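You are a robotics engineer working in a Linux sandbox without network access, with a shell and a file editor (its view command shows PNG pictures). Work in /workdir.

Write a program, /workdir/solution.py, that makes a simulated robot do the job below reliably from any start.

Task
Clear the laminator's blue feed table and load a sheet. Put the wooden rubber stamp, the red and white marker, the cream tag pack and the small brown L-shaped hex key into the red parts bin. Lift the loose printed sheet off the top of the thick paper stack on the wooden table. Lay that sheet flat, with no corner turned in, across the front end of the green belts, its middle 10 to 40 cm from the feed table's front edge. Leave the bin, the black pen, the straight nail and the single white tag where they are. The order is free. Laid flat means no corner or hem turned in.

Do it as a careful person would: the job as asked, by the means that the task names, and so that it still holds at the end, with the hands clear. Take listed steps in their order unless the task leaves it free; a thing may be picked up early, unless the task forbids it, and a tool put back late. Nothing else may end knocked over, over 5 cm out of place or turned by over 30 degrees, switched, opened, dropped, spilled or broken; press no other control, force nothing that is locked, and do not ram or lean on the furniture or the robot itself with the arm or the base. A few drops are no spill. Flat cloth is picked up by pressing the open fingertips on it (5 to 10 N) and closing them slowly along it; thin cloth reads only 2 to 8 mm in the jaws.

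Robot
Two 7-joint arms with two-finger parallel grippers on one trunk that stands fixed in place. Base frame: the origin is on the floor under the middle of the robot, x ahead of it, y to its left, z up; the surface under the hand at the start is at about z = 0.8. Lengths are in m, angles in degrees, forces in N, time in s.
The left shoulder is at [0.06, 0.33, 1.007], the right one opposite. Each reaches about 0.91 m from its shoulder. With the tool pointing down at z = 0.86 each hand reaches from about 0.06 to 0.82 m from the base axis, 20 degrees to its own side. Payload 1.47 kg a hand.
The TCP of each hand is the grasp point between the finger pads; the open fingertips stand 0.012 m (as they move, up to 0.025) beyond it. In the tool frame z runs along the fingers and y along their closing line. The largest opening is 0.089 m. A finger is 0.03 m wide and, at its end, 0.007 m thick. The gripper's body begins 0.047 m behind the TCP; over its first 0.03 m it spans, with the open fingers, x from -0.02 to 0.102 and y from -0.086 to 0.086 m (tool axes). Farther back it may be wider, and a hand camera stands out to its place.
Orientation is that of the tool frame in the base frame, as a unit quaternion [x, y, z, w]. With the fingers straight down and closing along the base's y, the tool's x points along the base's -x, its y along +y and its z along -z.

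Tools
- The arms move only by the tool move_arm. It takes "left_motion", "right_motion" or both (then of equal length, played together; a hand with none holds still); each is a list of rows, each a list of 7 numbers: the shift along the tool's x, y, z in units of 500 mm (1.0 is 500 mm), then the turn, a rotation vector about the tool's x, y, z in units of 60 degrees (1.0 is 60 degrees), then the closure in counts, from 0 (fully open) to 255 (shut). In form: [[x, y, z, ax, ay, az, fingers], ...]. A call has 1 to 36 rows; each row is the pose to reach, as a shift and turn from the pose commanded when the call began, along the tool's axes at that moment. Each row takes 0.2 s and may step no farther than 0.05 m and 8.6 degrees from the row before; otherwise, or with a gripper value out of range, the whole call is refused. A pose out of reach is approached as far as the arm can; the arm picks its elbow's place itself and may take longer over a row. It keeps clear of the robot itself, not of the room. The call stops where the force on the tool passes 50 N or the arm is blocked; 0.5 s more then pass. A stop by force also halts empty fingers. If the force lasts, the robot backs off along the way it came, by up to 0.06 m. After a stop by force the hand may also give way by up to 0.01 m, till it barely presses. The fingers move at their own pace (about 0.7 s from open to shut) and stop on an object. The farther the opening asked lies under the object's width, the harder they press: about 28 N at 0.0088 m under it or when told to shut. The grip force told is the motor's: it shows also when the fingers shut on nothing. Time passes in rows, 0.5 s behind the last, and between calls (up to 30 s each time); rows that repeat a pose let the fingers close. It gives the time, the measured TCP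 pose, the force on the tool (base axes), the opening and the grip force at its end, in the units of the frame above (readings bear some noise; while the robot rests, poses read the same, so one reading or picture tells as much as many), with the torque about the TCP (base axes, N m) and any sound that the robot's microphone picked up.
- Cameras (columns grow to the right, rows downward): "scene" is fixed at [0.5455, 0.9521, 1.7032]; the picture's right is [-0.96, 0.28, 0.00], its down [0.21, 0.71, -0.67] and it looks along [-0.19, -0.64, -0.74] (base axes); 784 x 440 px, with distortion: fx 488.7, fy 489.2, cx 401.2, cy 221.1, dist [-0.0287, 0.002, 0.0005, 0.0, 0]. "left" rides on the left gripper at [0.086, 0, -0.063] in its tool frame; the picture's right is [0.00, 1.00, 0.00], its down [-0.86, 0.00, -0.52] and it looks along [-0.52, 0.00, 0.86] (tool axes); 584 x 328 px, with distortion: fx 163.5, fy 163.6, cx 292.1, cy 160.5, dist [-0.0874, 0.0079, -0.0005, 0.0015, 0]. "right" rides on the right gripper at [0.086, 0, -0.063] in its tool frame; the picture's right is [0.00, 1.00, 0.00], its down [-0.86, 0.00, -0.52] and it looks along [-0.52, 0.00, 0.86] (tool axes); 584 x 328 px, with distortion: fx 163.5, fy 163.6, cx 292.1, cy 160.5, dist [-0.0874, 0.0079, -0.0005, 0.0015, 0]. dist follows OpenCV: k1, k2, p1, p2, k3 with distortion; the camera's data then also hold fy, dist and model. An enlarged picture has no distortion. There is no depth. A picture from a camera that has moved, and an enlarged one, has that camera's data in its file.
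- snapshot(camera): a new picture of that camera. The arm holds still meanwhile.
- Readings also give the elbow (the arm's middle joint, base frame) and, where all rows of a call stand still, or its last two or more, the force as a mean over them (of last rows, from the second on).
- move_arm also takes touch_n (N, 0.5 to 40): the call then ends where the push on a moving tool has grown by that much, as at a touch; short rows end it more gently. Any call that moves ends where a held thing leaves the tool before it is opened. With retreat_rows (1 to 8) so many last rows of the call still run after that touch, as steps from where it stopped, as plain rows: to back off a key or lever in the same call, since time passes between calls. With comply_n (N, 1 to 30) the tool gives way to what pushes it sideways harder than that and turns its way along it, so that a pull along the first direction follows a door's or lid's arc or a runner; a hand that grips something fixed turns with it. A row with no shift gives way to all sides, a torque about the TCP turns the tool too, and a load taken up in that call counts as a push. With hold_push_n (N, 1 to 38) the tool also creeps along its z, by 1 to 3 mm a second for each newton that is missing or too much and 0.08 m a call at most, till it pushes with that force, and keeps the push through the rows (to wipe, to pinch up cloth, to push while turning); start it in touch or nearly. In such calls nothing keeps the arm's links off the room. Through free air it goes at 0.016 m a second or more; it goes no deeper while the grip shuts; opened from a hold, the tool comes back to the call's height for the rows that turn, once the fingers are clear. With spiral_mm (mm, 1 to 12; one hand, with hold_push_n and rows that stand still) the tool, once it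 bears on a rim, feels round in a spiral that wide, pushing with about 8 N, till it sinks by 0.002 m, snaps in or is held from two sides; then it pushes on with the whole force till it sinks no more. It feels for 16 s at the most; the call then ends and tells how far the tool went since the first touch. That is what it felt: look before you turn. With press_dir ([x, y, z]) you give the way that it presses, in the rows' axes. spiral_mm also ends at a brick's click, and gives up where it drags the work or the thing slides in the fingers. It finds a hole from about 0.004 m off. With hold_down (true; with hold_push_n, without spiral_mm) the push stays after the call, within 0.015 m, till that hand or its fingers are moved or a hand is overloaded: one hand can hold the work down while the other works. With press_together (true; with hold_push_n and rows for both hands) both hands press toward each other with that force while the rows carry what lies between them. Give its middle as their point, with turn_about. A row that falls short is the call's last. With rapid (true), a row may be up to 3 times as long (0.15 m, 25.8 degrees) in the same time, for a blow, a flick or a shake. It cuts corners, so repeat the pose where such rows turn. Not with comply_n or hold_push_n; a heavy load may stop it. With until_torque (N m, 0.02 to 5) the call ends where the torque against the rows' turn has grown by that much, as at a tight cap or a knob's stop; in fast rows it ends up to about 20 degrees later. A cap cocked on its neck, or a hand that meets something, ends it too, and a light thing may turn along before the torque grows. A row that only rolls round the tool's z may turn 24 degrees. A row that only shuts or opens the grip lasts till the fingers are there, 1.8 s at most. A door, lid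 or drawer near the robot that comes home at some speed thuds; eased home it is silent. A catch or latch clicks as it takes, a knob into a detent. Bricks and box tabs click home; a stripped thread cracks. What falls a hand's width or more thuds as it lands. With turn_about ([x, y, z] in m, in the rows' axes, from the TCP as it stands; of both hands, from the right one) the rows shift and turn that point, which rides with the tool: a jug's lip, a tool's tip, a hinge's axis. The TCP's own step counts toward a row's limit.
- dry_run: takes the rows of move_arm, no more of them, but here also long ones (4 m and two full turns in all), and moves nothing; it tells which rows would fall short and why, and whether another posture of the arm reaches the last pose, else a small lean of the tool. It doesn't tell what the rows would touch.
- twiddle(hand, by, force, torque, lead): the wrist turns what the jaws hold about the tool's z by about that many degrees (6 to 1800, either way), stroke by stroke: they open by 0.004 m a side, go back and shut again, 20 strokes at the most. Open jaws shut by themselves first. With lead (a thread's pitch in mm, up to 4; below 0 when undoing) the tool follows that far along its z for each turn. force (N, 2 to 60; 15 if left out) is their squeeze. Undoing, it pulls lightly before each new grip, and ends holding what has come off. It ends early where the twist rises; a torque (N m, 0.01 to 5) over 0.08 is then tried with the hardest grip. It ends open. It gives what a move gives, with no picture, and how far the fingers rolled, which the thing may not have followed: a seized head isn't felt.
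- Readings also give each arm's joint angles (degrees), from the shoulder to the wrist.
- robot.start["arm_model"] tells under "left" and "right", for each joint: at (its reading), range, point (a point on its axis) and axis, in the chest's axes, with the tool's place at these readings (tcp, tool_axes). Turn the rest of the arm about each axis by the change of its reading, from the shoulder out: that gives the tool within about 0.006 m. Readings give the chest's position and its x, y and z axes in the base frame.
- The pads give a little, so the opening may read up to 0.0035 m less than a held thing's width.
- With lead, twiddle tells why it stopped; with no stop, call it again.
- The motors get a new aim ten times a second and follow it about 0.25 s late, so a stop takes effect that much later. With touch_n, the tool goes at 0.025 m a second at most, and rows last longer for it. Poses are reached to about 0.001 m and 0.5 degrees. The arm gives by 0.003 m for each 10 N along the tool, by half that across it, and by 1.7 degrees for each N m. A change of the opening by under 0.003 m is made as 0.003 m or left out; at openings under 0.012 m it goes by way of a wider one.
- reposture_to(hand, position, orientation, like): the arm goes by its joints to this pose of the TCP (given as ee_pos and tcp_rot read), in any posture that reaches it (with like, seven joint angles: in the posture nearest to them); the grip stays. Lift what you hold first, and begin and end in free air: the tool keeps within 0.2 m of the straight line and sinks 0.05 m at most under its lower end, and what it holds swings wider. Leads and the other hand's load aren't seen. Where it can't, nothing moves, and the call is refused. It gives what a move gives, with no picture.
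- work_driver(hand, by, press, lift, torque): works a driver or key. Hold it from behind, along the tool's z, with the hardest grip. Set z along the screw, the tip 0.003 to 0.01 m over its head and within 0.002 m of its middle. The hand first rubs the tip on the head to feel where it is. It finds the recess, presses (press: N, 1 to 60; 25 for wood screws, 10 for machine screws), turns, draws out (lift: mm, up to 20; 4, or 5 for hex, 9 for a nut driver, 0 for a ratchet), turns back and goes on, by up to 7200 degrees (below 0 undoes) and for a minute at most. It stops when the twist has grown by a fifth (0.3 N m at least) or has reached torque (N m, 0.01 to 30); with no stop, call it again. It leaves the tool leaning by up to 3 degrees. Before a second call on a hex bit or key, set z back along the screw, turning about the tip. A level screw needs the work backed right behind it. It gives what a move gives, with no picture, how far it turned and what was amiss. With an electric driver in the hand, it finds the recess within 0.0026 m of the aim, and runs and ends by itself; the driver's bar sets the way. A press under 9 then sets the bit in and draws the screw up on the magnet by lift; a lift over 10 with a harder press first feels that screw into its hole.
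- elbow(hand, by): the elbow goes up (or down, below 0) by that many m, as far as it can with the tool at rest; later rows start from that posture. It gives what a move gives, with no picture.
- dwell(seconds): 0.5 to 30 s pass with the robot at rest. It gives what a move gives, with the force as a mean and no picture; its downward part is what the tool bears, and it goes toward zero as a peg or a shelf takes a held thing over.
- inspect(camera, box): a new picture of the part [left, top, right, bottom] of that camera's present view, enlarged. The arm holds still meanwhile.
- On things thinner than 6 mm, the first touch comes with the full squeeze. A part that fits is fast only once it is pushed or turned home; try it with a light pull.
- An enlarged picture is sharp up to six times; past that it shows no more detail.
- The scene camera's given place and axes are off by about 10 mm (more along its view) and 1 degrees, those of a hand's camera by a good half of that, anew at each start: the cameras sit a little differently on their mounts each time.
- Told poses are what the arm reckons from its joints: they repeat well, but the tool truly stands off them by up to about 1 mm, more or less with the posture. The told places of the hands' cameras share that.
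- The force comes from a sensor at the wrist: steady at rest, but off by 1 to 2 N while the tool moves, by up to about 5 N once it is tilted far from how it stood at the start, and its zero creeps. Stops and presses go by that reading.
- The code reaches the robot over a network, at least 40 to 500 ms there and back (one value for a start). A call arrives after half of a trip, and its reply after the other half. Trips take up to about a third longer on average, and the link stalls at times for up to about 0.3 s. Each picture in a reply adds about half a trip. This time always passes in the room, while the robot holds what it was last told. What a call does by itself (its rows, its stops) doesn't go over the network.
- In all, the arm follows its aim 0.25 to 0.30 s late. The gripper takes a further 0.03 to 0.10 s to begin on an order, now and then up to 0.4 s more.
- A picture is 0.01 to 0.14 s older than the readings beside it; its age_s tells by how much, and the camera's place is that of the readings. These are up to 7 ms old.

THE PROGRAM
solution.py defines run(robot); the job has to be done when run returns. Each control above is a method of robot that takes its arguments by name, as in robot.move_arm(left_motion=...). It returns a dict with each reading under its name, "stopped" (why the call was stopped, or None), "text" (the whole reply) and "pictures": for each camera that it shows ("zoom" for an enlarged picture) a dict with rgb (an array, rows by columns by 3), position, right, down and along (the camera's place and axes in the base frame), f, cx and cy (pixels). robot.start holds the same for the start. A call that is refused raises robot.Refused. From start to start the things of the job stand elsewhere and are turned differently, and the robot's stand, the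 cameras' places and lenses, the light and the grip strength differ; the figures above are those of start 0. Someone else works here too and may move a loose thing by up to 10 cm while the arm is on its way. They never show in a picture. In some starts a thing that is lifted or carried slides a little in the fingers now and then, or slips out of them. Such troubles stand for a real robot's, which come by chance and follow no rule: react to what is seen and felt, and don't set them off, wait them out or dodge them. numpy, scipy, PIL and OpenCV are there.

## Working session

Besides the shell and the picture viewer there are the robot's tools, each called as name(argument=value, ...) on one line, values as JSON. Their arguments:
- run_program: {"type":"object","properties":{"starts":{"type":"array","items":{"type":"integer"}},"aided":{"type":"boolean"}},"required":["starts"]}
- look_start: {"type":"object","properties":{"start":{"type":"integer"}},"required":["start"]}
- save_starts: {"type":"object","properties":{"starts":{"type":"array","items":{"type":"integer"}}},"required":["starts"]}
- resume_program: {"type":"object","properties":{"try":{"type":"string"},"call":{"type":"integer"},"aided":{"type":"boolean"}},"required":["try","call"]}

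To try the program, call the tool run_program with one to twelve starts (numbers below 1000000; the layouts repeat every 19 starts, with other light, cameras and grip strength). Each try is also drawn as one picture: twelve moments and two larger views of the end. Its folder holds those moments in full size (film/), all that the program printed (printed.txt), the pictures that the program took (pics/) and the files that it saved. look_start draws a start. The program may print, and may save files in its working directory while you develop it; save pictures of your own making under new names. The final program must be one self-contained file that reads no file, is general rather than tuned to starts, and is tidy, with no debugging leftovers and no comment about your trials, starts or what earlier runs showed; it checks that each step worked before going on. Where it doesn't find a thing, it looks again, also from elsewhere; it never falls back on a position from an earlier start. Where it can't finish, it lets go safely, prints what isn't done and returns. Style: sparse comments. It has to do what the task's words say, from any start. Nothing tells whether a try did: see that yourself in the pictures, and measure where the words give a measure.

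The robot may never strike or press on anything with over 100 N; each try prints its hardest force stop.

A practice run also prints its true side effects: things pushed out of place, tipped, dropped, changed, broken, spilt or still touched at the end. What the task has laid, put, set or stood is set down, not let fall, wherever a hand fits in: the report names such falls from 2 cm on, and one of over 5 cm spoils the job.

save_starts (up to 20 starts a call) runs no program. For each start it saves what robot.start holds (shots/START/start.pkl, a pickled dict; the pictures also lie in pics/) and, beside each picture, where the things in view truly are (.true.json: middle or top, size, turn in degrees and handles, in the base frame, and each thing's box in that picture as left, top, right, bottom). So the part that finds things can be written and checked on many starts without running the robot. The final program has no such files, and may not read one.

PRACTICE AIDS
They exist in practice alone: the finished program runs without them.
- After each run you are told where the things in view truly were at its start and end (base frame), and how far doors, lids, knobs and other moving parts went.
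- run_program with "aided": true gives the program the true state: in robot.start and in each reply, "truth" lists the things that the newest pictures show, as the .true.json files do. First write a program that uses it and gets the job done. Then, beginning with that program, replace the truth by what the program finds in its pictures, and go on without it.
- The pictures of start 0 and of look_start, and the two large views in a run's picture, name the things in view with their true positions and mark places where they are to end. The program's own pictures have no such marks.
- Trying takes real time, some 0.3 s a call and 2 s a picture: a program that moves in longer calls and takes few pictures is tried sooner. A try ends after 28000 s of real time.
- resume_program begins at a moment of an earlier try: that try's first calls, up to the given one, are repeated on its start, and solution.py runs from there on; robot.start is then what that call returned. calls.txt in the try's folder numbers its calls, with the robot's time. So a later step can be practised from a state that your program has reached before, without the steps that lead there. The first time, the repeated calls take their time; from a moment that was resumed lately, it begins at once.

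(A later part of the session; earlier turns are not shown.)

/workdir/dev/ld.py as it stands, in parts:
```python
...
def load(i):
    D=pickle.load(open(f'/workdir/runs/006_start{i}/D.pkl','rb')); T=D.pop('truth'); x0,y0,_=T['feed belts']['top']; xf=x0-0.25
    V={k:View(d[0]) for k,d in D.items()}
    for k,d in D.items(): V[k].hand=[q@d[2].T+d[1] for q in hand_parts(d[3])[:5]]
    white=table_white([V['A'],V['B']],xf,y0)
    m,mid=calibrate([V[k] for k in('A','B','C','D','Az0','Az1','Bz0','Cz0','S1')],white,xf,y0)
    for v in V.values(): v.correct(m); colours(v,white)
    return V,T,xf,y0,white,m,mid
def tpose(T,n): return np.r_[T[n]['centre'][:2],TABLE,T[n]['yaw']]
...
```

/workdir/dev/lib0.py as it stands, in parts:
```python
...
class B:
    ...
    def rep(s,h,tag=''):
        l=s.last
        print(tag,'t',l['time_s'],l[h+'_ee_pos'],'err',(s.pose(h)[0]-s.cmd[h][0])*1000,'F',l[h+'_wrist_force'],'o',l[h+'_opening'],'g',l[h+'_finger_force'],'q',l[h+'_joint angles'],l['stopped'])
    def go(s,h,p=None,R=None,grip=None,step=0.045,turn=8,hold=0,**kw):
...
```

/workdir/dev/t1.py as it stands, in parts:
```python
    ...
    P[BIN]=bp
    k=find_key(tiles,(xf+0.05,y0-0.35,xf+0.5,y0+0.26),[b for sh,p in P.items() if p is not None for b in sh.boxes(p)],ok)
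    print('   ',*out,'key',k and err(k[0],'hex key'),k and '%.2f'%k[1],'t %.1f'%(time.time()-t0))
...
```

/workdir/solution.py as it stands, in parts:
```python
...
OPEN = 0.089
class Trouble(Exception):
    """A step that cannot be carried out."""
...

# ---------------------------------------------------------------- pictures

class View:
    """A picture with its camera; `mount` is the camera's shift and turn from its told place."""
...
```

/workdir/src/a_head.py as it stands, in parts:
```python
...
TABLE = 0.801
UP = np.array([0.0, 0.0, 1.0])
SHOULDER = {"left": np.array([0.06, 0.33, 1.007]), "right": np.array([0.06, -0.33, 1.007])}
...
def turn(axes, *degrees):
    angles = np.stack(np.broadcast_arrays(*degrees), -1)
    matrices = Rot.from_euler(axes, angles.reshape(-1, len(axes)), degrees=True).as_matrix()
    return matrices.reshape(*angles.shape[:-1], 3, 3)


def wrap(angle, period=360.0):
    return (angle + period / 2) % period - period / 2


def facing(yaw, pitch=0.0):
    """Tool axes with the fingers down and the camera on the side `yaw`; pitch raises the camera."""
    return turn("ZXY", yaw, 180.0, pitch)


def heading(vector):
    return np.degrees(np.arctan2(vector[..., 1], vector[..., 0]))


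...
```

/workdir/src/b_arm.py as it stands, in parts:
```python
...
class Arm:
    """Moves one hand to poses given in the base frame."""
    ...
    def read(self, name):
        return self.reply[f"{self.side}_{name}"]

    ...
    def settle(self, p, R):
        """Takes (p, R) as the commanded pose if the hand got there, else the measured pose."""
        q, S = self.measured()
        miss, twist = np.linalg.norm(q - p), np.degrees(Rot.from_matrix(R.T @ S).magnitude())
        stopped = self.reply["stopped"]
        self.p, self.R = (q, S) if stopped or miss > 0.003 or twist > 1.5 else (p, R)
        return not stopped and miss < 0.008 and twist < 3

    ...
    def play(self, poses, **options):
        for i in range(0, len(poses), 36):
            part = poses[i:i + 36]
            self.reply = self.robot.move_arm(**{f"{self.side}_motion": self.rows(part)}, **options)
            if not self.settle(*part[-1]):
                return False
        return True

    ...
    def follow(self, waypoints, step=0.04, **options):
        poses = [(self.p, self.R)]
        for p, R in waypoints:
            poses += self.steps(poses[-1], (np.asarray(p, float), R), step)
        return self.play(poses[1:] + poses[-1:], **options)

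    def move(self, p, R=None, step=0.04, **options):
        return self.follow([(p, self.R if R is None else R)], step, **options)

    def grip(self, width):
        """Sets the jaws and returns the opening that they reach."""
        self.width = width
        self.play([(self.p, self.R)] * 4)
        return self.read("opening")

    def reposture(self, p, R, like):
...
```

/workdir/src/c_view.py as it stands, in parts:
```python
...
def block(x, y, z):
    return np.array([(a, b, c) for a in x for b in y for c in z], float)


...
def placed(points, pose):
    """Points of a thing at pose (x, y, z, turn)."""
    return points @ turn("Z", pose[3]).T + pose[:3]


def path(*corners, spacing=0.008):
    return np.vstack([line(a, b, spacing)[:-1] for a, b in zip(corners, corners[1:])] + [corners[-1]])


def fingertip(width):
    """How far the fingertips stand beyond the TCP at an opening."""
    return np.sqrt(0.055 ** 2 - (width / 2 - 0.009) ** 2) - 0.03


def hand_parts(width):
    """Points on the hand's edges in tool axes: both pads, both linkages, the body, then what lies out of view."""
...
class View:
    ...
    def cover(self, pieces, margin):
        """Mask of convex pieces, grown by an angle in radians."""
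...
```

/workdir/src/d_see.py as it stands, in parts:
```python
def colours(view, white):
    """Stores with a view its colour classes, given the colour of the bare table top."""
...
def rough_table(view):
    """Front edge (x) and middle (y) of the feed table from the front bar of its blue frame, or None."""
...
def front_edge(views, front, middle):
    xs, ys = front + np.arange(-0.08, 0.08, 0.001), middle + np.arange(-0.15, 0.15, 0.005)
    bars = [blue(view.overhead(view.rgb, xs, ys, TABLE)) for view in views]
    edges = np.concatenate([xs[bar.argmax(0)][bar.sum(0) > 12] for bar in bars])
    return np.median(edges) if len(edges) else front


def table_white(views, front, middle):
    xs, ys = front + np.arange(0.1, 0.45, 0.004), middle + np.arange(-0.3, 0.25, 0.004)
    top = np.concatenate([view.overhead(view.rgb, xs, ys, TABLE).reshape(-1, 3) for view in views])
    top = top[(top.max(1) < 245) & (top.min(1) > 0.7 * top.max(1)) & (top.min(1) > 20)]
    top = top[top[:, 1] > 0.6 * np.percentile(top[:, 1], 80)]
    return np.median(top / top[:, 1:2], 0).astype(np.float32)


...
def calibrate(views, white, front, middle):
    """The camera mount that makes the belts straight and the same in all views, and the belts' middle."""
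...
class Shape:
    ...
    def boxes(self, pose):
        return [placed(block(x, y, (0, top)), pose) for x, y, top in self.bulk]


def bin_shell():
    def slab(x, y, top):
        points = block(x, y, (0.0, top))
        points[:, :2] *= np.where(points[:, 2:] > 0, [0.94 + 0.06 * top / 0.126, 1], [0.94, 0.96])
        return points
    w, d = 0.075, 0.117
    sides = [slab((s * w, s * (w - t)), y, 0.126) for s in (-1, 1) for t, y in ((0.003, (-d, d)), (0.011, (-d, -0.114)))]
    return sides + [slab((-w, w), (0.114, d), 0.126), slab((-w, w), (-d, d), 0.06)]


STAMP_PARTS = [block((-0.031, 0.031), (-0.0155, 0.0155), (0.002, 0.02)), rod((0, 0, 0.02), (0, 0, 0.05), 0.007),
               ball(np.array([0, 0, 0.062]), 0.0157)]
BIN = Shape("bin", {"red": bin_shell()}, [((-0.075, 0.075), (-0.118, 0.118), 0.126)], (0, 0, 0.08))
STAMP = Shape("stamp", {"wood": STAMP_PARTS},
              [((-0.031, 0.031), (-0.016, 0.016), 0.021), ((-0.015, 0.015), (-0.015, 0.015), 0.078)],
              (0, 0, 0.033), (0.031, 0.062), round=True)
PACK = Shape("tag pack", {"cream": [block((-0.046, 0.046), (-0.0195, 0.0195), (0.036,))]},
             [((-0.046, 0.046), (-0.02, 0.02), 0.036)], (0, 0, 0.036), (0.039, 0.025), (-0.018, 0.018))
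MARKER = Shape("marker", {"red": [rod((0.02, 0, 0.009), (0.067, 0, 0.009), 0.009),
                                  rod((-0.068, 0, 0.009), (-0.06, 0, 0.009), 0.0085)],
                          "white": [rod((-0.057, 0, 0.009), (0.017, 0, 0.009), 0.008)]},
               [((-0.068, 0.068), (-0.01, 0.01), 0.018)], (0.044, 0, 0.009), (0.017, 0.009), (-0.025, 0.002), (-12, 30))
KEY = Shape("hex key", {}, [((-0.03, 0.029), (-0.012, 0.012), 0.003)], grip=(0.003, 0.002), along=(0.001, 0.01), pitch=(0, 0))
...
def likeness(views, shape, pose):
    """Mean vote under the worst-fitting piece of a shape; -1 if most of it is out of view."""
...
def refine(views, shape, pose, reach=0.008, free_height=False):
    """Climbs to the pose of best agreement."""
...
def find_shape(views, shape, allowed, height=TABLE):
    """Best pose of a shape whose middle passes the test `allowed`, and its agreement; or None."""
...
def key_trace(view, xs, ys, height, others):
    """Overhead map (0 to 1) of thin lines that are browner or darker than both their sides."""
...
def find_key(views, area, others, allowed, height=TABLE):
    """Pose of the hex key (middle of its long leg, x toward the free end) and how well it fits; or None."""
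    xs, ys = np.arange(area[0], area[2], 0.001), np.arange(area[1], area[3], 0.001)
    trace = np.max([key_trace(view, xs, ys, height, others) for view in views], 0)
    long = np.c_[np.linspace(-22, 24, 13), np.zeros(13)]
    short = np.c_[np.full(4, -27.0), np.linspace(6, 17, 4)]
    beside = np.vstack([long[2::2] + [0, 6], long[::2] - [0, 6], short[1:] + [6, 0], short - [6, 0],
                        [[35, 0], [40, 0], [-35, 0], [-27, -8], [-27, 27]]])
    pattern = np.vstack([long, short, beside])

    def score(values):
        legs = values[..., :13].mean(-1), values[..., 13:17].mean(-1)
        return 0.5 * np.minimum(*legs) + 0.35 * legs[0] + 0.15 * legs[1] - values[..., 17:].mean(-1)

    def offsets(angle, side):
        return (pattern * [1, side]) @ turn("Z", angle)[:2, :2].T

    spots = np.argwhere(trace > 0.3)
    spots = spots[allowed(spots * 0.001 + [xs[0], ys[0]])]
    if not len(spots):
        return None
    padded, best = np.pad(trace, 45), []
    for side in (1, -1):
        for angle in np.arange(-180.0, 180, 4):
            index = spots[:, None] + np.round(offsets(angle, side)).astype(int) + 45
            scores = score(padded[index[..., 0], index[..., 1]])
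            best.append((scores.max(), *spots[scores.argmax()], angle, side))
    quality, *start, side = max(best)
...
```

```bash
cd /workdir; python3 - <<'EOF'
s=open('src/d_see.py').read()
a=s.index('    w, d = 0.075, 0.117\n'); b=s.index('STAMP_PARTS =')
s=s[:a]+'''    w, front, back = 0.075, -0.118, 0.115
    sides = [slab((s * w, s * (w - thick)), (front, end), 0.125)
             for s in (-1, 1) for thick, end in ((0.003, back), (0.011, front + 0.003))]
    return sides + [slab((-w, w), (back - 0.003, back), 0.125), slab((-w, w), (front, back - 0.003), 0.065)]


'''+s[b:]
s=s.replace('rod((-0.068, 0, 0.009), (-0.06, 0, 0.009), 0.0085)]','block((-0.067, -0.061), (-0.007, 0.007), (0.013,))]')
s=s.replace('''    trace = np.max([key_trace(view, xs, ys, height, others) for view in views], 0)
''','''    grid = np.stack(np.meshgrid(xs, ys, indexing="ij"), -1)
    trace = np.max([key_trace(view, xs, ys, height, others) for view in views], 0) * allowed(grid)
''').replace('''    spots = spots[allowed(spots * 0.001 + [xs[0], ys[0]])]
''','')
open('src/d_see.py','w').write(s)
s=open('dev/t1.py').read()
s=s.replace("for b in sh.boxes(p)],ok)","for b in sh.boxes(p)],lambda p:(p[...,0]>xf+0.096)&(p[...,1]<y0+0.237))")
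open('dev/t1.py','w').write(s)
EOF
cat > src/e_plan.py <<'EOF'
# ---------------------------------------------------------------- planning

BIN_FLOOR, BIN_RIM = TABLE + 0.004, TABLE + 0.126
BIN_WALLS = [((s * inner, s * 0.4), (-0.118, 0.4), top) for s in (-1, 1) for inner, top in ((0.068, 0.04), (0.07, 0.126))]
BIN_WALLS += [((s * 0.062, s * 0.4), (-0.118, -0.11), 0.126) for s in (-1, 1)]
BIN_WALLS += [((-0.4, 0.4), (0.099, 0.4), 0.126), ((-0.4, 0.4), (-0.4, -0.108), 0.065)]


def clearance(points, obstacles):
    """Least distance of each set of points from boxes that stand on the table, given as (bulk, pose)."""
    least = np.full(len(points), 0.05, np.float32)
    x, y, z = np.ascontiguousarray(np.moveaxis(points, -1, 0), np.float32)
    for bulk, pose in obstacles:
        px, py, pz, c, s = np.float32([*pose[:3], np.cos(np.radians(pose[3])), np.sin(np.radians(pose[3]))])
        u, v = (x - px) * c + (y - py) * s, (y - py) * c - (x - px) * s
        for xs, ys, top in bulk:
            du, dv = (abs(w - (a + b) / 2) - abs(b - a) / 2 for w, (a, b) in ((u, xs), (v, ys)))
            least = np.minimum(least, np.maximum(np.maximum(du, dv), z - (pz + top)).min(1))
    return least


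def reach_left(p, R, side="left"):
    """What is left of the arm's reach and of the wrist's roll at tool poses, the lesser, as a length."""
    along = R[..., 2]
    wrist = p - 0.247 * along - SHOULDER[side]
    ahead = (wrist * along).sum(-1)
    stretch = np.hypot(ahead, np.linalg.norm(wrist - ahead[..., None] * along, axis=-1) - 0.076)
    roll = abs(wrap(heading(R[..., 0]) - heading(p - SHOULDER[side])))
    return np.minimum(0.646 - stretch, (150 - roll) * 0.001)


def carry(points, p, R):
    return p[:, None] + points @ R.transpose(0, 2, 1)


@dataclass
class Plan:
    """How a thing is gripped (TCP and axes in its own frame) and where the hand lets it go in the bin."""
    shape: Shape
    hold: tuple
    gape: float
    release: tuple
    lift: float
    rest: np.ndarray
    margins: np.ndarray
    cost: float

    def grasp(self, pose):
        return placed(self.hold[0], pose), turn("Z", pose[3]) @ self.hold[1]


def grips(shape, spin, pitch, along):
    width, height = shape.grip
    R = facing(spin if shape.round else 180 * np.round(spin / 180), pitch)
    room = height - 0.0015 - 0.016 * abs(np.sin(np.radians(pitch)))
    depth = np.minimum(0.012, room / np.cos(np.radians(pitch)))
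    return np.c_[along, 0 * along, height + 0 * along] + R[..., 2] * (depth - fingertip(width))[:, None], R


def plan_transfer(shape, pose, around, bin_pose, stored, gape, hold=None, seed=0):
    """Searches grip and place together for the most room round the hand and the least fall."""
    ajar = shape.grip[0] + (0.008 if shape.grip[0] > 0.01 else 0.016)
    parts = hand_parts(gape)
    open_hand, pads, loose_hand = np.vstack(parts), len(parts[0]) * 2, np.vstack(hand_parts(ajar))
    (x0, x1), (y0, y1), top = shape.bulk[0]
    foot = path(*[(x, y, 0) for x, y in ((x0, y0), (x1, y0), (x1, y1), (x0, y1), (x0, y0))], spacing=0.012)
    inside = [(other.bulk, at) for other, at in stored if other is not KEY]
    walls = [(BIN_WALLS, bin_pose)]
    wanted_y = {KEY: 0.06, MARKER: 0.06, PACK: -0.01}.get(shape, -0.07)

    def judge(a):
        x, y, yaw, tilt, roll, drop = a[3:]
        n = len(x)
        if hold is None:
            q, S = grips(shape, *a[:3])
            p, R = placed(q, pose), turn("Z", pose[3]) @ S
            hand = carry(open_hand, p, R)
            picking = np.minimum(clearance(hand, around), hand[:, pads:, 2].min(1) - pose[2] - 0.004)
            reach = np.minimum(reach_left(p, R), reach_left(p + 0.14 * UP, R))
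        else:
            q, S, picking, reach = np.tile(hold[0], (n, 1)), np.tile(hold[1], (n, 1, 1)), np.full(n, 0.05), 0.05
        lying = turn("ZYX", yaw, tilt, roll)
        raised = drop - (foot @ lying.transpose(0, 2, 1))[..., 2].min(1)
        spot = placed(np.c_[x, y, raised + BIN_FLOOR - TABLE], bin_pose)
        p, R = spot + (lying @ q[..., None])[..., 0], lying @ S
        hand, thing = carry(loose_hand, p, R), carry(foot, spot, lying)
        lowest = np.minimum(hand[..., 2].min(1), thing[..., 2].min(1))
        lift = BIN_RIM + 0.02 - lowest
        reach = np.minimum(reach, np.minimum(reach_left(p, R), reach_left(p + lift[:, None] * UP, R)))
        placing = np.minimum(clearance(hand, walls + inside), hand[..., 2].min(1) - BIN_FLOOR + 0.012)
        margins = np.array([picking, placing, clearance(thing, walls), reach])
        squeeze = np.array([0.003, 0.0, 0.004, 0.0])[:, None] - margins
        squeeze = np.vstack([squeeze, -0.004 - clearance(thing, inside)]) / 0.004
        cost = (np.exp(squeeze.clip(max=1)) + 3 * (squeeze - 1).clip(0)).sum(0)
        cost += (raised / 0.03) ** 2 + (raised - 0.014).clip(0) * 40 + 1.2 * abs(y - wanted_y)
        cost += (a[1] / 110) ** 2 + 3 * abs(a[2]) + (shape.bulk[-1][2] / 0.078) ** 2 * (tilt ** 2 + roll ** 2) / 100
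        return cost, margins, (q, S), (p, R), lift, np.c_[spot[:, :2], np.full(n, BIN_FLOOR), yaw]

    bounds = [(-269, 269), shape.pitch, shape.along, (-0.05, 0.05), (-0.09, 0.08), (-200, 200), (-35, 35), (-14, 14), (0, 0.04)]
    best = differential_evolution(lambda a: judge(a)[0], bounds, strategy="randtobest1bin", popsize=22, maxiter=110,
                                  tol=0.005, seed=seed, polish=False, vectorized=True, updating="deferred").x
    cost, margins, (q, S), (p, R), lift, rest = judge(best[:, None])
    plan_transfer.best = best  #dbg
    return Plan(shape, (q[0], S[0]), gape, (p[0], R[0]), lift[0], rest[0], margins[:, 0], cost[0])


def fixtures(front, middle):
    """The side guide, its clamps, and the wooden table with the stack."""
    bulk = [((0.15, 0.62), (0.246, 0.28), 0.05), ((0.2, 0.5), (0.25, 0.45), 0.075), ((-0.1, 1.0), (0.33, 1.0), 0.26)]
    return bulk, np.array([front, middle, TABLE, 0.0])


EOF
cat > dev/t2.py <<'EOF'
exec(open('/workdir/dev/ld.py').read()); exec(open('/workdir/src/e_plan.py').read())
import sys
np.set_printoptions(precision=0,suppress=True,linewidth=220)
for i in map(int,sys.argv[1:]):
    T={}
    for c in ['scene','left','right']:
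        for t in json.load(open(f'/workdir/shots/{i}/pics/000_{c}.true.json'))['things']: T[t['name']]=t
    x0,y0,_=T['feed belts']['top']; xf=x0-0.25
    P={KEY:tpose(T,'hex key')-[0,0,0,31],MARKER:tpose(T,'marker pen'),PACK:tpose(T,'outsize tag pack'),STAMP:tpose(T,'rubber stamp')}
    B=tpose(T,'parts bin'); stored=[]
    for sh in list(P):
        t0=time.time(); pose=P.pop(sh)
        around=[(o.bulk,p) for o,p in P.items() if o is not KEY]+[(BIN.bulk,B),fixtures(xf,y0)]
        pl=plan_transfer(sh,pose,around,B,stored,sh.grip[0]+0.02); stored.append((sh,pl.rest))
        print(i,'%-8s'%sh.name,plan_transfer.best*[1,1,1e3,1e3,1e3,1,1,1,1e3],pl.margins*1000,'cam yaw %.0f cost %.2f t %.1f'%(heading(pl.release[1][:,0]),pl.cost,time.time()-t0))
EOF
python3 dev/t1.py | grep bin | cut -c1-200; python3 dev/t2.py 0 1 4 5 12 13 14
```

```text
    bin [ 0.8 -0.3 -0.4] 0.84 stamp [-0.7  0.9  3.2] 0.76 tag pack [-0.2  0.8 -1. ] 0.89 marker [-1.2  1.1 -0.9] 0.90 key [  9.4  -3.6 -33.4] 0.99 t 1.7
    bin [ 1.6 -0.4  0. ] 0.79 stamp [ 2.7  1.6 -1.2] 0.76 tag pack [-1.1  0.4  0.2] 0.85 marker [-1.  -1.1  0.2] 0.42 key [ -1.8  -8.2 -30.8] 0.80 t 1.6
    bin [-1.  -1.6 -0.2] 0.83 stamp [-0.5 -0.9  5.8] 0.74 tag pack [-1.3  2.   1.2] 0.86 marker [-2.5  1.2 -1.4] 0.94 key [  7.6   1.5 -28.2] 0.61 t 1.7
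    bin [-0.5  0.7  0. ] 0.83 stamp [1.3 0.9 1.4] 0.76 tag pack [ 1.7  1.4 -0.7] 0.84 marker [-1.6  2.2 -0.4] 0.91 key [ -0.5   9.7 -31.9] 1.00 t 1.8
    bin [ 0.   0.8 -0.1] 0.93 stamp [-0.2  0.2 -5.1] 0.77 tag pack [ 3.7  1.3 -0.2] 0.84 marker [-0.7  1.2  0. ] 0.91 key [ -8.7   2.3 -32.3] 0.98 t 1.6
    bin [-1.6  0.1  0.1] 0.62 stamp [ 0.6 -1.8 -0.5] 0.81 tag pack [-0.5  0.7  0.1] 0.87 marker [-1.6  0.8  0. ] 0.75 key [ -2.1   8.6 -32.7] 0.99 t 1.6
    bin [ 0.1  1.  -0.1] 0.92 stamp [-0.4  0.7  5.1] 0.51 tag pack [-0.6  1.2  0.1] 0.85 marker [-0.5  1.  -0.6] 0.77 key [ -6.9   2.7 -31.6] 0.89 t 1.7
    bin [-0.3  0.1  0.2] 0.81 stamp [ 0.   0.3 -3.2] 0.77 tag pack [2.8 0.5 2.7] 0.91 marker [-1.   0.6 -0.4] 0.90 key [ -9.5   0.5 -31.4] 0.94 t 1.7
0 hex key  [-67.   0.   1.  14.  34. -90.   1.  12.   0.] [37. 10. 35. 33.] cam yaw -90 cost 0.14 t 0.6
0 marker   [  57.    5.   -1.    7.    7. -114.    0.    8.    0.] [38.  8. 24. 13.] cam yaw -115 cost 0.28 t 0.7
0 tag pack [-50.  13.  12.   2. -11. -46.  -0.   0.  18.] [48. 10. 20. 19.] cam yaw -46 cost 1.05 t 0.7
0 stamp    [-37.  24.   0.  15. -77.   2.  -1.  -1.  10.] [50.  8. 14. 28.] cam yaw -35 cost 0.53 t 0.5
1 hex key  [-238.    0.    1.    2.   27.  116.    0.   -2.    0.] [10. 10. 41. 16.] cam yaw -64 cost 0.31 t 0.5
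1 marker   [182.  -2.   1.   4.   8.  65.  -0.  -4.   1.] [38.  8. 25. 21.] cam yaw -115 cost 0.22 t 0.7
1 tag pack [-33.  17.  17.   5. -39.   0.   2.   5.  14.] [46. 11. 17. 34.] cam yaw -1 cost 1.00 t 0.6
1 stamp    [-51.   3.   0. -25.  22.  65.  -1.   1.   0.] [50. 10. 16. 19.] cam yaw 14 cost 0.35 t 0.6
4 hex key  [-104.    0.    1.   14.   31.   90.   -1.  -12.    0.] [34. 10. 39. 31.] cam yaw -90 cost 0.14 t 0.6
4 marker   [-104.    7.    1.    4.   10.  118.    0.   -0.    1.] [38.  9. 23. 17.] cam yaw -62 cost 0.21 t 0.7
4 tag pack [-88.  22. -18.  13. -14. -54.   9.  -3.   6.] [10.  6. 12. 22.] cam yaw -53 cost 1.26 t 0.7
4 stamp    [ 59.  10.   0. -16. -52. -54.   0.  -0.   0.] [22. 15. 21. 18.] cam yaw 5 cost 0.12 t 0.6
5 hex key  [188.   0.   1.  14.  28.  90.   1. -12.   1.] [ 6. 10. 42. 46.] cam yaw -90 cost 0.62 t 0.6
5 marker   [-27.   7.  -2.   5.  12. -62.  -0.   0.   1.] [38.  9. 22. 17.] cam yaw -62 cost 0.20 t 0.7
5 tag pack [ 177.    5.  -18.    1.  -45. -178.    7.   -1.   10.] [-3.  9. 21. 14.] cam yaw 2 cost 5.05 t 0.7
5 stamp    [108.  27.   0.  26.  46. -68.  -0.   0.  12.] [50. 11. 15. 43.] cam yaw 40 cost 0.58 t 0.6
12 hex key  [-44.   0.   1.  14.  33. -90.   1.  12.   0.] [36. 10. 36. 34.] cam yaw -90 cost 0.13 t 0.6
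12 marker   [154.  11.  -5.   5.   7. 115.   0.  -1.   2.] [38.  8. 26. 14.] cam yaw -66 cost 0.27 t 0.7
12 tag pack [ 268.   12.  -17.    2.   11. -176.    1.    0.   20.] [48. 10. 19. 19.] cam yaw 4 cost 1.12 t 0.7
12 stamp    [-95.  13.   0. -18. -52.  95.   1.   0.   1.] [20. 12. 24. 21.] cam yaw -0 cost 0.15 t 0.6
13 hex key  [227.   0.   5.  25. -24. 100.  27. -13.   0.] [37.  5. 27.  6.] cam yaw -80 cost 0.98 t 0.6
13 marker   [  5.  28.   2.  20. -23. -84.  -0.  14.   0.] [34.  6. 17.  7.] cam yaw -91 cost 0.71 t 0.7
13 tag pack [184.  27. -16.   6.  14. 129.   0.  -0.  20.] [28.  5. 18. 10.] cam yaw -51 cost 1.47 t 0.6
13 stamp    [-107.   25.    0.  -13.  -55.  101.    3.    1.    5.] [50.  5. 20. 10.] cam yaw -5 cost 0.69 t 0.5
14 hex key  [133.   0.  10.  14.  21.  90.  -0. -12.   0.] [ 4. 10. 42. 46.] cam yaw -90 cost 1.05 t 0.6
14 marker   [ 74.  12.  -0.   4.   5. -62.   1.  -1.   1.] [22.  9. 23. 21.] cam yaw -61 cost 0.22 t 0.7
14 tag pack [ -3.  13.  18.   3. -39.   1.  -1.   3.  16.] [25.  9. 19. 20.] cam yaw -0 cost 1.05 t 0.6
14 stamp    [ 0. 10.  0. -9. -1. -0. -0.  0. 18.] [50. 24. 28. 31.] cam yaw -0 cost 0.98 t 0.5
```

```bash
cd /workdir; python3 - <<'EOF'
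s=open('src/e_plan.py').read()
old=s[s.index("        raised = drop - (foot @"):s.index("        reach = np.minimum(reach, np.minimum")]
new='''        spot = placed(np.c_[x, y, np.full(n, BIN_FLOOR - TABLE)], bin_pose)
        p, R = spot + (lying @ q[..., None])[..., 0], lying @ S
        hand, thing = carry(loose_hand, p, R), carry(foot, spot, lying)
        raised = drop + BIN_FLOOR - np.minimum(hand[..., 2].min(1), thing[..., 2].min(1))
        p, hand, thing = p + raised[:, None] * UP, hand + raised[:, None, None] * UP, thing + raised[:, None, None] * UP
        lift = BIN_RIM + 0.02 - BIN_FLOOR - drop
'''
s=s.replace(old,new).replace("        placing = np.minimum(clearance(hand, walls + inside), hand[..., 2].min(1) - BIN_FLOOR + 0.012)\n","").replace("np.array([picking, placing,","np.array([picking, clearance(hand, walls + inside),")
old=s[s.index("    best = differential_evolution"):s.index("    cost, margins, (q, S), (p, R), lift, rest")]
s=s.replace(old,'''    best = min((differential_evolution(lambda a: judge(a)[0], bounds, strategy="randtobest1bin", popsize=22, maxiter=100,
                                       tol=0.005, seed=3 * seed + k, polish=False, vectorized=True, updating="deferred")
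                for k in range(3)), key=lambda found: found.fun).x
''')
open('src/e_plan.py','w').write(s)
s=open('src/d_see.py').read()
s=s.replace("(0.039, 0.025), (-0.018, 0.018))","(0.039, 0.025), (-0.028, 0.028))")
open('src/d_see.py','w').write(s)
s=open('src/b_arm.py').read()
s=s.replace('''            if not self.settle(*part[-1]):
''','''            if self.reply["stopped"]: print("   stop", self.side, self.reply["stopped"], self.read("ee_pos"), self.read("wrist_force"), self.read("opening"))  #dbg
            if not self.settle(*part[-1]):
                if not self.reply["stopped"]: print("   short", part[-1][0], self.read("ee_pos"), self.read("joint angles"))  #dbg
''')
open('src/b_arm.py','w').write(s)
EOF
cat > src/f_job.py <<'EOF'
# ---------------------------------------------------------------- the workplace

THINGS = {"hex key": [KEY], "marker": [MARKER], "tag pack": [PACK], "stamp": [STAMP]}
# Looks at the table, in its own frame: TCP, camera side, pitch, and the patches (x range, y range) to enlarge.
LOOKS = [((0.27, -0.06, 1.12), -90, 20, [((0.05, 0.49), (-0.36, -0.12)), ((0.05, 0.49), (-0.18, 0.06))]),
         ((0.27, 0.08, 1.12), 90, 20, [((0.05, 0.49), (0.02, 0.26))])]
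MORE_LOOKS = [((0.14, 0.0, 1.12), 0, 25, [((0.16, 0.46), (-0.37, 0.05)), ((0.16, 0.46), (-0.05, 0.37))]),
              ((0.42, -0.2, 1.1), -50, 30, [((0.42, 0.8), (-0.37, -0.1))]),
              ((0.45, 0.12, 1.12), 40, 30, [((0.42, 0.8), (0.1, 0.37))])]
BIN_LOOK = ((0.42, 0.0, 1.06), -10, 35)


class Workplace:
    """The robot, and what it has found out about the feed table and the bin."""

    def __init__(self, robot):
        self.robot = robot
        self.left, self.right = Arm(robot, "left"), Arm(robot, "right")
        self.eye = Eye(self.left)
        self.front = self.middle = self.bin = None

    def at(self, x, y, z):
        return np.array([self.front + x, self.middle + y, z])

    def patch(self, x, y, z=(TABLE, TABLE + 0.02)):
        return block(x, y, z) + self.at(0, 0, 0)

    def rise(self, arm, height=1.0):
        if arm.p[2] < height:
            arm.move([*arm.p[:2], height])

    def stand(self, spot, yaw, pitch):
        """Brings the left hand, open, to a place to look from."""
        self.rise(self.left)
        self.left.width = OPEN
        pose = self.at(*spot), facing(yaw, pitch)
        if not self.left.move(*pose):
            self.left.reposture(*pose, like=[10, -10, 0, 100, 0, 100, yaw / 2])

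    def look(self, points=None):
        return colours(self.eye.look(points), self.eye.white)

    def find_table(self):
        pictures = self.robot.start["pictures"]
        found = rough_table(View(pictures["left"])) or rough_table(View(pictures["right"]))
        self.right.move([0.3, -0.5, 1.25])
        self.left.reposture([0.42, 0.15, 1.24], facing(-90, 20), like=[30, -10, 0, 100, 0, 90, -50])
        for y, yaw in ((0.15, -90), (0.3, -90), (0.0, -90), (0.1, 90)):
            if found is None:
                self.left.move([0.35, y, 1.25], facing(yaw, 10))
                found = rough_table(self.eye.look())
        if found is None:
            raise Trouble("the feed table is not in sight")
        self.front, self.middle = found

        views = []
        for spot, yaw, pitch in (((0.25, 0.0, 0.99), -150, 0), LOOKS[0][:3], BIN_LOOK, ((0.15, -0.05, 1.25), 0, 20),
                                 ((0.25, -0.05, 0.98), 60, 10), LOOKS[1][:3]):
            self.stand(spot, yaw, pitch)
            views.append(self.eye.look())
        self.eye.white = table_white(views, *found)
        self.eye.mount, self.middle = calibrate(views, self.eye.white, *found)
        self.front = front_edge([views[1], views[-1]], self.front, self.middle)
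        print("table", self.front, self.middle, self.eye.mount * 1000, self.eye.white)  #dbg
        self.bin = self.spot_bin([colours(view, self.eye.white) for view in views[1:4]])

    def spot_bin(self, views):
        found = find_shape(views, BIN, lambda pose: pose[0] > self.front + 0.2 and abs(pose[1] - self.middle) < 0.35)
        if found is None:
            raise Trouble("the parts bin is not in sight")
        return found[0]

    def check_bin(self, held=()):
        """Measures the bin's place anew from where the hand stands, and returns the picture."""
        view = self.look(BIN.boxes(self.bin + [0, 0, 0.015, 0])[0] if not len(held) else None)
        red = view.votes["red"].copy()
        view.votes["red"][view.cover(held, 0.06) | view.classes["wood"] | view.classes["cream"]] = 0
        pose = refine([view], BIN, self.bin, 0.004)[0]
        print("   bin", pose, likeness([view], BIN, pose))  #dbg
        self.bin = pose if likeness([view], BIN, pose) > 0.3 else self.spot_bin([self.look()])
        view.votes["red"] = red
        return view


# ---------------------------------------------------------------- clearing the table

class Clearing:
    """Moves the four loose things into the bin with the left hand."""

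    def __init__(self, place):
        self.place, self.arm = place, place.left
        self.lying, self.stored = {}, {}

    def on_table(self, points, wide=False):
        x, y = points[..., 0] - self.place.front, points[..., 1] - self.place.middle
        bin_x, bin_y = np.moveaxis(abs(points[..., :2] - self.place.bin[:2]), -1, 0)
        return (x > 0.02) & (y > -0.37) & (y < (0.37 if wide else 0.245)) & ((bin_x > 0.075) | (bin_y > 0.118))

    def on_plate(self, points):
        x, y = points[..., 0] - self.place.front, points[..., 1] - self.place.middle
        return self.on_table(points) & (x > 0.096) & (y < 0.238) & (y > -0.35)

    def bulk_besides(self, name):
        boxes = [box for other, (shape, pose) in self.lying.items() if other != name for box in shape.boxes(pose)]
        return boxes + BIN.boxes(self.place.bin)

    def recognise(self, views, name, area, wide=False):
        """A thing's way of lying and its pose within an area (x0, y0, x1, y1), or None."""
        if name == "hex key":
            found = find_key(views, area, self.bulk_besides(name), self.on_plate)
            print("   key quality", found and found[1])  #dbg
            return found and (KEY, found[0])
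        for view in views:
            view.votes["red"][view.cover(BIN.boxes(self.place.bin), 0.005)] = 0

        def allowed(pose):
            return self.on_table(pose, wide) and area[0] < pose[0] < area[2] and area[1] < pose[1] < area[3]

        found = [(match[1], shape, match[0]) for shape in THINGS[name] if (match := find_shape(views, shape, allowed))]
        return max(found, key=lambda item: item[0])[1:] if found else None

    def survey(self):
        """Finds what lies on the table, and looks from more places for what should be there."""
        place, views = self.place, []
        area = [*place.at(0.02, -0.37, 0)[:2], *place.at(0.8, 0.37, 0)[:2]]
        for looks in (LOOKS[::-1] if self.arm.R[1, 0] > 0 else LOOKS, MORE_LOOKS):
            for spot, yaw, pitch, patches in looks:
                place.stand(spot, yaw, pitch)
                views += [place.look(place.patch(*patch)) for patch in patches]
            self.lying = {}
            for name in reversed(THINGS):
                found = self.recognise(views, name, area, looks is MORE_LOOKS)
                if found:
                    self.lying[name] = found
            print("survey", {name: pose for name, (_, pose) in self.lying.items()})  #dbg
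            if all(name in self.lying or name in self.stored for name in THINGS):
                break
        for name in self.lying:
            self.stored.pop(name, None)

    def plan(self, name, seed, hold=None, gape=None):
        shape, pose = self.lying[name]
        around = [(other.bulk, at) for other, at in self.lying.values() if other not in (shape, KEY)]
        around += [(BIN.bulk, self.place.bin), fixtures(self.place.front, self.place.middle)]
        for spare in (0.02, 0.011):
            plan = plan_transfer(shape, pose, around, self.place.bin, list(self.stored.values()),
                                 gape or max(shape.grip[0], 0.006) + spare, hold, seed)
            print("plan", name, np.round(plan_transfer.best * [1, 1, 1e3, 1e3, 1e3, 1, 1, 1, 1e3]), np.round(plan.margins * 1000), round(plan.cost, 2))  #dbg
            if plan.margins[0] > 0.004:
                break
        return plan

    def choose(self, tries):
        """The first thing with room round it, those that failed before coming last."""
        plans = {}
        for name in sorted((name for name in THINGS if name in self.lying and tries[name] < 5), key=tries.get):
            plans[name] = self.plan(name, tries[name])
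            if plans[name].margins[0] > 0.003:
                return name, plans[name]
        return max(plans.items(), key=lambda item: item[1].margins[0], default=(None, None))

    def holding(self, shape):
        return max(shape.grip[0] - 0.006, 0.0006) < self.arm.read("opening") < shape.grip[0] + 0.006

    def pick(self, name, plan):
        arm, (shape, pose) = self.arm, self.lying[name]
        p, R = plan.grasp(pose)
        self.place.rise(arm)
        arm.width = plan.gape
        if not arm.follow([([*p[:2], max(p[2] + 0.1, 0.985)], R), (p + 0.07 * UP, R)]):
            raise Trouble(f"cannot get over the {name}")
        view = self.place.look(np.vstack([box + pad for box in shape.boxes(pose) for pad in block((-0.02, 0.02), (-0.02, 0.02), (0,))]))
        found = self.recognise([view], name, np.r_[pose[:2] - 0.06, pose[:2] + 0.06], wide=True)
        print("close", name, found and (found[1] - pose) * [1000, 1000, 1000, 1])  #dbg
        if not found or found[0] is not shape or np.linalg.norm(found[1][:2] - pose[:2]) > 0.01:
            raise Trouble(f"the {name} is no longer where it lay")
        twist = 0 if shape.round else wrap(found[1][3] - pose[3], 180 if shape is PACK else 360)
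        if abs(twist) > 12:
            raise Trouble(f"the {name} has been turned")
        p, R = plan.grasp(np.r_[found[1][:3], pose[3] + twist])
        arm.move(p + 0.05 * UP, R)
        if arm.move(p + 0.004 * UP, touch_n=6):
            arm.move(p - (0.004 if shape is KEY else 0) * UP, step=0.001, touch_n=3)
        print("   down", arm.p - p, arm.read("wrist_force"))  #dbg
        if arm.p[2] > p[2] + 0.004:
            raise Trouble(f"the fingers met something beside the {name}")
        if arm.reply["stopped"]:
            arm.move([*p[:2], arm.p[2] + 0.0006], R)
        arm.grip(0.0)
        print("   gripped", arm.p - p, arm.read("opening"), arm.read("wrist_force"))  #dbg
        if not self.holding(shape):
            raise Trouble(f"the fingers missed the {name}")
        arm.follow([(arm.p + 0.02 * UP, R)], step=0.01)
        arm.move(p + (BIN_RIM + 0.02 - TABLE) * UP, step=0.025)
        print("   lifted", arm.read("opening"), arm.read("wrist_force"))  #dbg
        if not self.holding(shape):
            raise Trouble(f"the {name} slipped out")

    def put(self, name, plan):
        arm, shape = self.arm, plan.shape
        for attempt in range(3):
            p, R = plan.release
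            top = p + plan.lift * UP
            level = max(top[2], arm.p[2]) + 0.01
            there = arm.follow([([*arm.p[:2], level], arm.R), ([*top[:2], level], R), (top, R)], step=0.03)
            if not self.holding(shape):
                raise Trouble(f"the {name} slipped out")
            before = self.place.bin
            S = arm.R @ plan.hold[1].T
            self.place.check_bin([(box - plan.hold[0]) @ S.T + arm.p for box in shape.boxes(np.zeros(4))])
            if there and np.linalg.norm(self.place.bin[:2] - before[:2]) < 0.005:
                arm.move(p + 0.012 * UP, touch_n=5) and arm.move(p, step=0.002, touch_n=3)
                print("   put", arm.p - p, arm.read("opening"), arm.read("wrist_force"))  #dbg
                if not self.holding(shape):
                    raise Trouble(f"the {name} slipped out")
                if arm.p[2] < p[2] + 0.022:
                    arm.grip(plan.ajar)
                    self.stored[name] = shape, plan.rest
                    arm.move(arm.p + 0.03 * UP, step=0.008)
                    arm.move(top + 0.02 * UP, R)
                    return
            plan = self.plan(name, attempt + 1, plan.hold, plan.gape)
        raise Trouble(f"there is no way down into the bin for the {name}")

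    def let_go(self):
        """Opens the fingers a little where they stand and lifts the hand."""
        self.arm.grip(min(self.arm.read("opening") + 0.012, OPEN))
        self.place.rise(self.arm)

    def run(self):
        tries = dict.fromkeys(THINGS, 0)
        while True:
            self.survey()
            name, plan = self.choose(tries)
            if name is None:
                return [f"the {name} is not in the bin" for name in THINGS if name not in self.stored]
            tries[name] += 1
            try:
                self.pick(name, plan)
                self.put(name, plan)
            except Trouble as trouble:
                print(f"Trying again: {trouble}.")
                self.let_go()
            self.place.stand(*BIN_LOOK)
            self.place.check_bin()


EOF
cat > src/z_run.py <<'EOF'
def run(robot):
    import sys; sys.stdout = open("log.txt", "w", 1); np.set_printoptions(precision=4, suppress=True, linewidth=200)  #dbg
    place = Workplace(robot)
    place.find_table()
    print(Clearing(place).run())
EOF
python3 - <<'EOF'
s=open('/workdir/src/e_plan.py').read()
s=s.replace("    gape: float\n","    gape: float\n    ajar: float\n").replace("Plan(shape, (q[0], S[0]), gape, (p[0]","Plan(shape, (q[0], S[0]), gape, ajar, (p[0]")
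open('/workdir/src/e_plan.py','w').write(s)
EOF
cat > build.sh <<'EOF'
#!/bin/bash
cd /workdir
if [ "$1" = final ]; then cat src/[a-z]_*.py | grep -v '#dbg$' > solution.py; else cat src/[a-z]_*.py > solution.py; fi
python3 -m pyflakes solution.py 2>/dev/null; python3 -c "import ast;ast.parse(open('/workdir/solution.py').read())"
EOF
chmod +x build.sh; ./build.sh; wc -l solution.py
```

```text
900 solution.py
```

run_program(starts=[0])

```text
start 0: the program ran to its end; ended at 274 s after 140 calls; force stops 0; side effects: hex key was dropped, not set down; hex key was let fall 13 cm into its place; picture: runs/007_start0/film.png
truly, at the start (base frame, m): rubber stamp middle [0.51, -0.108, 0.84], turned -102.0 degrees; parts bin middle [0.73, 0.11, 0.864], turned 0.0 degrees; hex key middle [0.545, 0.225, 0.803], turned 74.0 degrees; outsize tag pack middle [0.335, -0.037, 0.819], turned -83.0 degrees; marker pen middle [0.44, -0.02, 0.809], turned 0.0 degrees; printed sheet middle [0.395, 0.711, 1.048], its own corners [[0.2, 0.905, 1.048], [0.291, 0.457, 1.048], [0.59, 0.518, 1.048], [0.499, 0.966, 1.048]], 100% lying open; feed belts top [0.44, 0.115, 0.802], turned -90.0 degrees
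truly, at the end (base frame, m): rubber stamp middle [0.753, 0.158, 0.844], turned -67.0 degrees; parts bin middle [0.73, 0.11, 0.864], turned 0.0 degrees; hex key middle [0.701, 0.177, 0.814], turned -48.0 degrees; outsize tag pack middle [0.733, 0.091, 0.83], turned -55.0 degrees; marker pen middle [0.69, 0.097, 0.814], turned 108.0 degrees; printed sheet middle [0.395, 0.711, 1.048], its own corners [[0.2, 0.905, 1.048], [0.291, 0.457, 1.048], [0.59, 0.518, 1.048], [0.499, 0.966, 1.048]], 100% lying open; feed belts top [0.44, 0.115, 0.802], turned -90.0 degrees; side guide middle [0.575, 0.397, 0.823], slid to 0.0 (shut 0.0, open 0.03); pen middle [0.599, 0.393, 0.804], turned -89.0 degrees; pen cap middle [0.551, 0.393, 0.805], turned -89.0 degrees; nail middle [0.592, 0.431, 0.801], turned -32.0 degrees; guide clamp screw middle [0.5, 0.488, 0.859], turned to 0.0 degrees (shut 0.0, open 180.0); blank tag middle [0.486, 0.411, 0.8], its own corners [[0.434, 0.421, 0.8], [0.443, 0.38, 0.8], [0.539, 0.401, 0.8], [0.53, 0.442, 0.8]], 100% lying open
truly, parts that move: front belt roller turns from 0 (shut) to 360 (open) degrees: 0 at the start, 0 to 0 on the way, 0 at the end; side guide slides from 0 (shut) to 30 (open) mm: 0 at the start, 0 to 0 on the way, 0 at the end; guide clamp screw turns from 0 (shut) to 180 (open) degrees: 0 at the start, 0 to 0 on the way, 0 at the end; knee stop slides from 0 (shut) to 8 (open) mm: 0 at the start, 0 to 0 on the way, 0 at the end; conveyor belts slides from 0 (shut) to 500000 (open) mm: 0 at the start, 0 to 0 on the way, -0 at the end
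```

```bash
cd /workdir; cat runs/007_start0/log.txt; cat runs/007_start0/printed.txt | tail -5; ls runs/007_start0/pics | grep png | tr '\n' ' '
```

```text
table 0.19200000000000006 0.11449811334755068 [ 1.809  -0.4466 -0.9172 -1.9754  2.7279 -2.4565] [1.0327 1.     0.9963]
   key quality 0.98006535
survey {'stamp': array([ 0.5102, -0.1093,  0.801 , 81.2276]), 'tag pack': array([  0.3344,  -0.0373,   0.801 , -85.2456]), 'marker': array([ 0.4393, -0.0189,  0.801 , -0.8552]), 'hex key': array([ 0.5543,  0.2208,  0.801 , 40.9893])}
plan hex key [ 45.   0.   1.  14.  32. -90.   0.  12.   0.] [34. 10. 37. 35.] 0.13
   key quality 1.0
close hex key [-2.0875 -0.6585  0.      0.1037]
   stop left stopped in row 8 (left hand): the force on the tool changed by as much as was asked; the commanded pose now lies on the row's line, as far along as the tool got [0.5529, 0.2212, 0.827] [-0.3, 0.2, 0.5] 0.0257
   down [-0.0002  0.0002  0.    ] [-0.3, 0.2, 0.5]
   gripped [0.     0.     0.0006] 0.0031 [0.1, 0.0, -0.1]
   lifted 0.0031 [0.1, 0.1, -0.2]
   bin [0.7291 0.1167 0.801  0.4856] 0.9851980264035205
plan hex key [-93.   0.   1.  14.  33. -90.   0.  12.   0.] [50. 10. 36. 37.] 0.13
   bin [0.729  0.1252 0.801  0.4856] 0.9770964166974511
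plan hex key [-106.    0.    1.   14.   33.  -90.    0.   12.    0.] [50. 10. 36. 39.] 0.13
   bin [0.7289 0.1372 0.801  0.4856] 0.9091958445555983
plan hex key [132.   0.   1.  14.  32. -89.  -0.  12.   0.] [50. 10. 37. 43.] 0.13
Trying again: there is no way down into the bin for the hex key.
   bin [ 0.7297  0.1104  0.801  -0.    ] 0.8301415487094088
   key quality None
survey {'stamp': array([  0.51  ,  -0.1093,   0.801 , -97.8483]), 'tag pack': array([  0.3356,  -0.037 ,   0.801 , -80.8861]), 'marker': array([ 0.4393, -0.0191,  0.801 , -0.4276])}
   key quality None
survey {'stamp': array([ 0.5103, -0.1093,  0.801 , 81.2276]), 'tag pack': array([  0.3362,  -0.0369,   0.801 , -80.7189]), 'marker': array([ 0.4393, -0.0191,  0.801 , -0.4276])}
plan marker [-202.   10.   -2.    4.    9.  118.    0.    0.    0.] [24.  9. 23. 12.] 0.25
close marker [ 1.0977  1.1457  0.     -0.4276]
   down [0. 0. 0.] [0.0, 0.6, 0.1]
   gripped [0. 0. 0.] 0.0168 [0.1, 0.3, 0.0]
   lifted 0.0168 [0.1, 0.1, -0.3]
   bin [ 0.7297  0.1099  0.801  -0.    ] 0.9056316590563166
   stop left stopped in row 8 (left hand): the force on the tool changed by as much as was asked; the commanded pose now lies on the row's line, as far along as the tool got [0.7338, 0.1205, 0.8391] [0.1, 0.0, 1.0] 0.0168
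   put [ 0.0006 -0.0003  0.0046] 0.0168 [0.1, 0.0, 1.0]
   bin [ 0.7297  0.1099  0.801  -0.    ] 0.873471109236609
   key quality None
survey {'stamp': array([ 0.5102, -0.1088,  0.801 , 82.1517]), 'tag pack': array([ 0.3363, -0.0367,  0.801 , 99.1139])}
   key quality None
survey {'stamp': array([ 0.5102, -0.1094,  0.801 , 82.1517]), 'tag pack': array([  0.3356,  -0.0368,   0.801 , -81.0074])}
plan tag pack [ 69.  13.  18.   3. -21. -48.   0.   5.  14.] [47.  9. 19. 20.] 1.02
close tag pack [-1.254  -0.1949 -0.     -2.3699]
   down [0. 0. 0.] [0.2, 0.0, 0.0]
   gripped [0. 0. 0.] 0.0394 [0.3, -0.2, 0.0]
   lifted 0.0394 [0.2, 0.1, -1.0]
   bin [ 0.7302  0.1099  0.801  -0.    ] 0.8275862068965517
   put [0. 0. 0.] 0.0394 [0.1, -0.1, 1.1]
   bin [ 0.7297  0.1099  0.801  -0.    ] 0.8127986184399885
   key quality None
survey {'stamp': array([  0.5103,  -0.1092,   0.801 , -97.8483])}
   key quality None
survey {'stamp': array([ 0.5099, -0.1082,  0.801 , 82.1517])}
plan stamp [-76.  24.   0.  23.  46. 118.  -0.  -0.   1.] [50. 12. 17. 18.] 0.35
close stamp [  -0.9537   -0.6356    0.     -187.3794]
   down [0. 0. 0.] [0.1, -0.1, 0.0]
   gripped [0. 0. 0.] 0.0312 [0.2, -0.1, 0.2]
   lifted 0.0312 [0.2, -0.3, -0.5]
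   bin [ 0.7302  0.1109  0.801  -0.2428] 0.8197802197802198
   put [0. 0. 0.] 0.0312 [0.1, -0.2, -1.0]
   bin [ 0.7297  0.1099  0.801  -0.    ] 0.8048352902804957
   key quality None
survey {}
   key quality None
survey {}
['the hex key is not in the bin']
000_left.png 000_right.png 000_scene.png 005_left.png 009_left.png 011_left.png 014_left.png 016_left.png 020_left.png 022_zoom.png 025_zoom.png 026_zoom.png 029_zoom.png 040_left.png 043_left.png 045_left.png 051_zoom.png 053_zoom.png 054_zoom.png 057_zoom.png 059_zoom.png 060_zoom.png 063_zoom.png 065_zoom.png 068_zoom.png 078_left.png 088_zoom.png 090_zoom.png 091_zoom.png 094_zoom.png 096_zoom.png 097_zoom.png 099_zoom.png 102_zoom.png 105_zoom.png 114_left.png 122_zoom.png 125_zoom.png 126_zoom.png 128_zoom.png 130_zoom.png 131_zoom.png 134_zoom.png 136_zoom.png 138_zoom.png 147_left.png 155_zoom.png 158_zoom.png 159_zoom.png 161_zoom.png 163_zoom.png 164_zoom.png 166_zoom.png 169_zoom.png 
```

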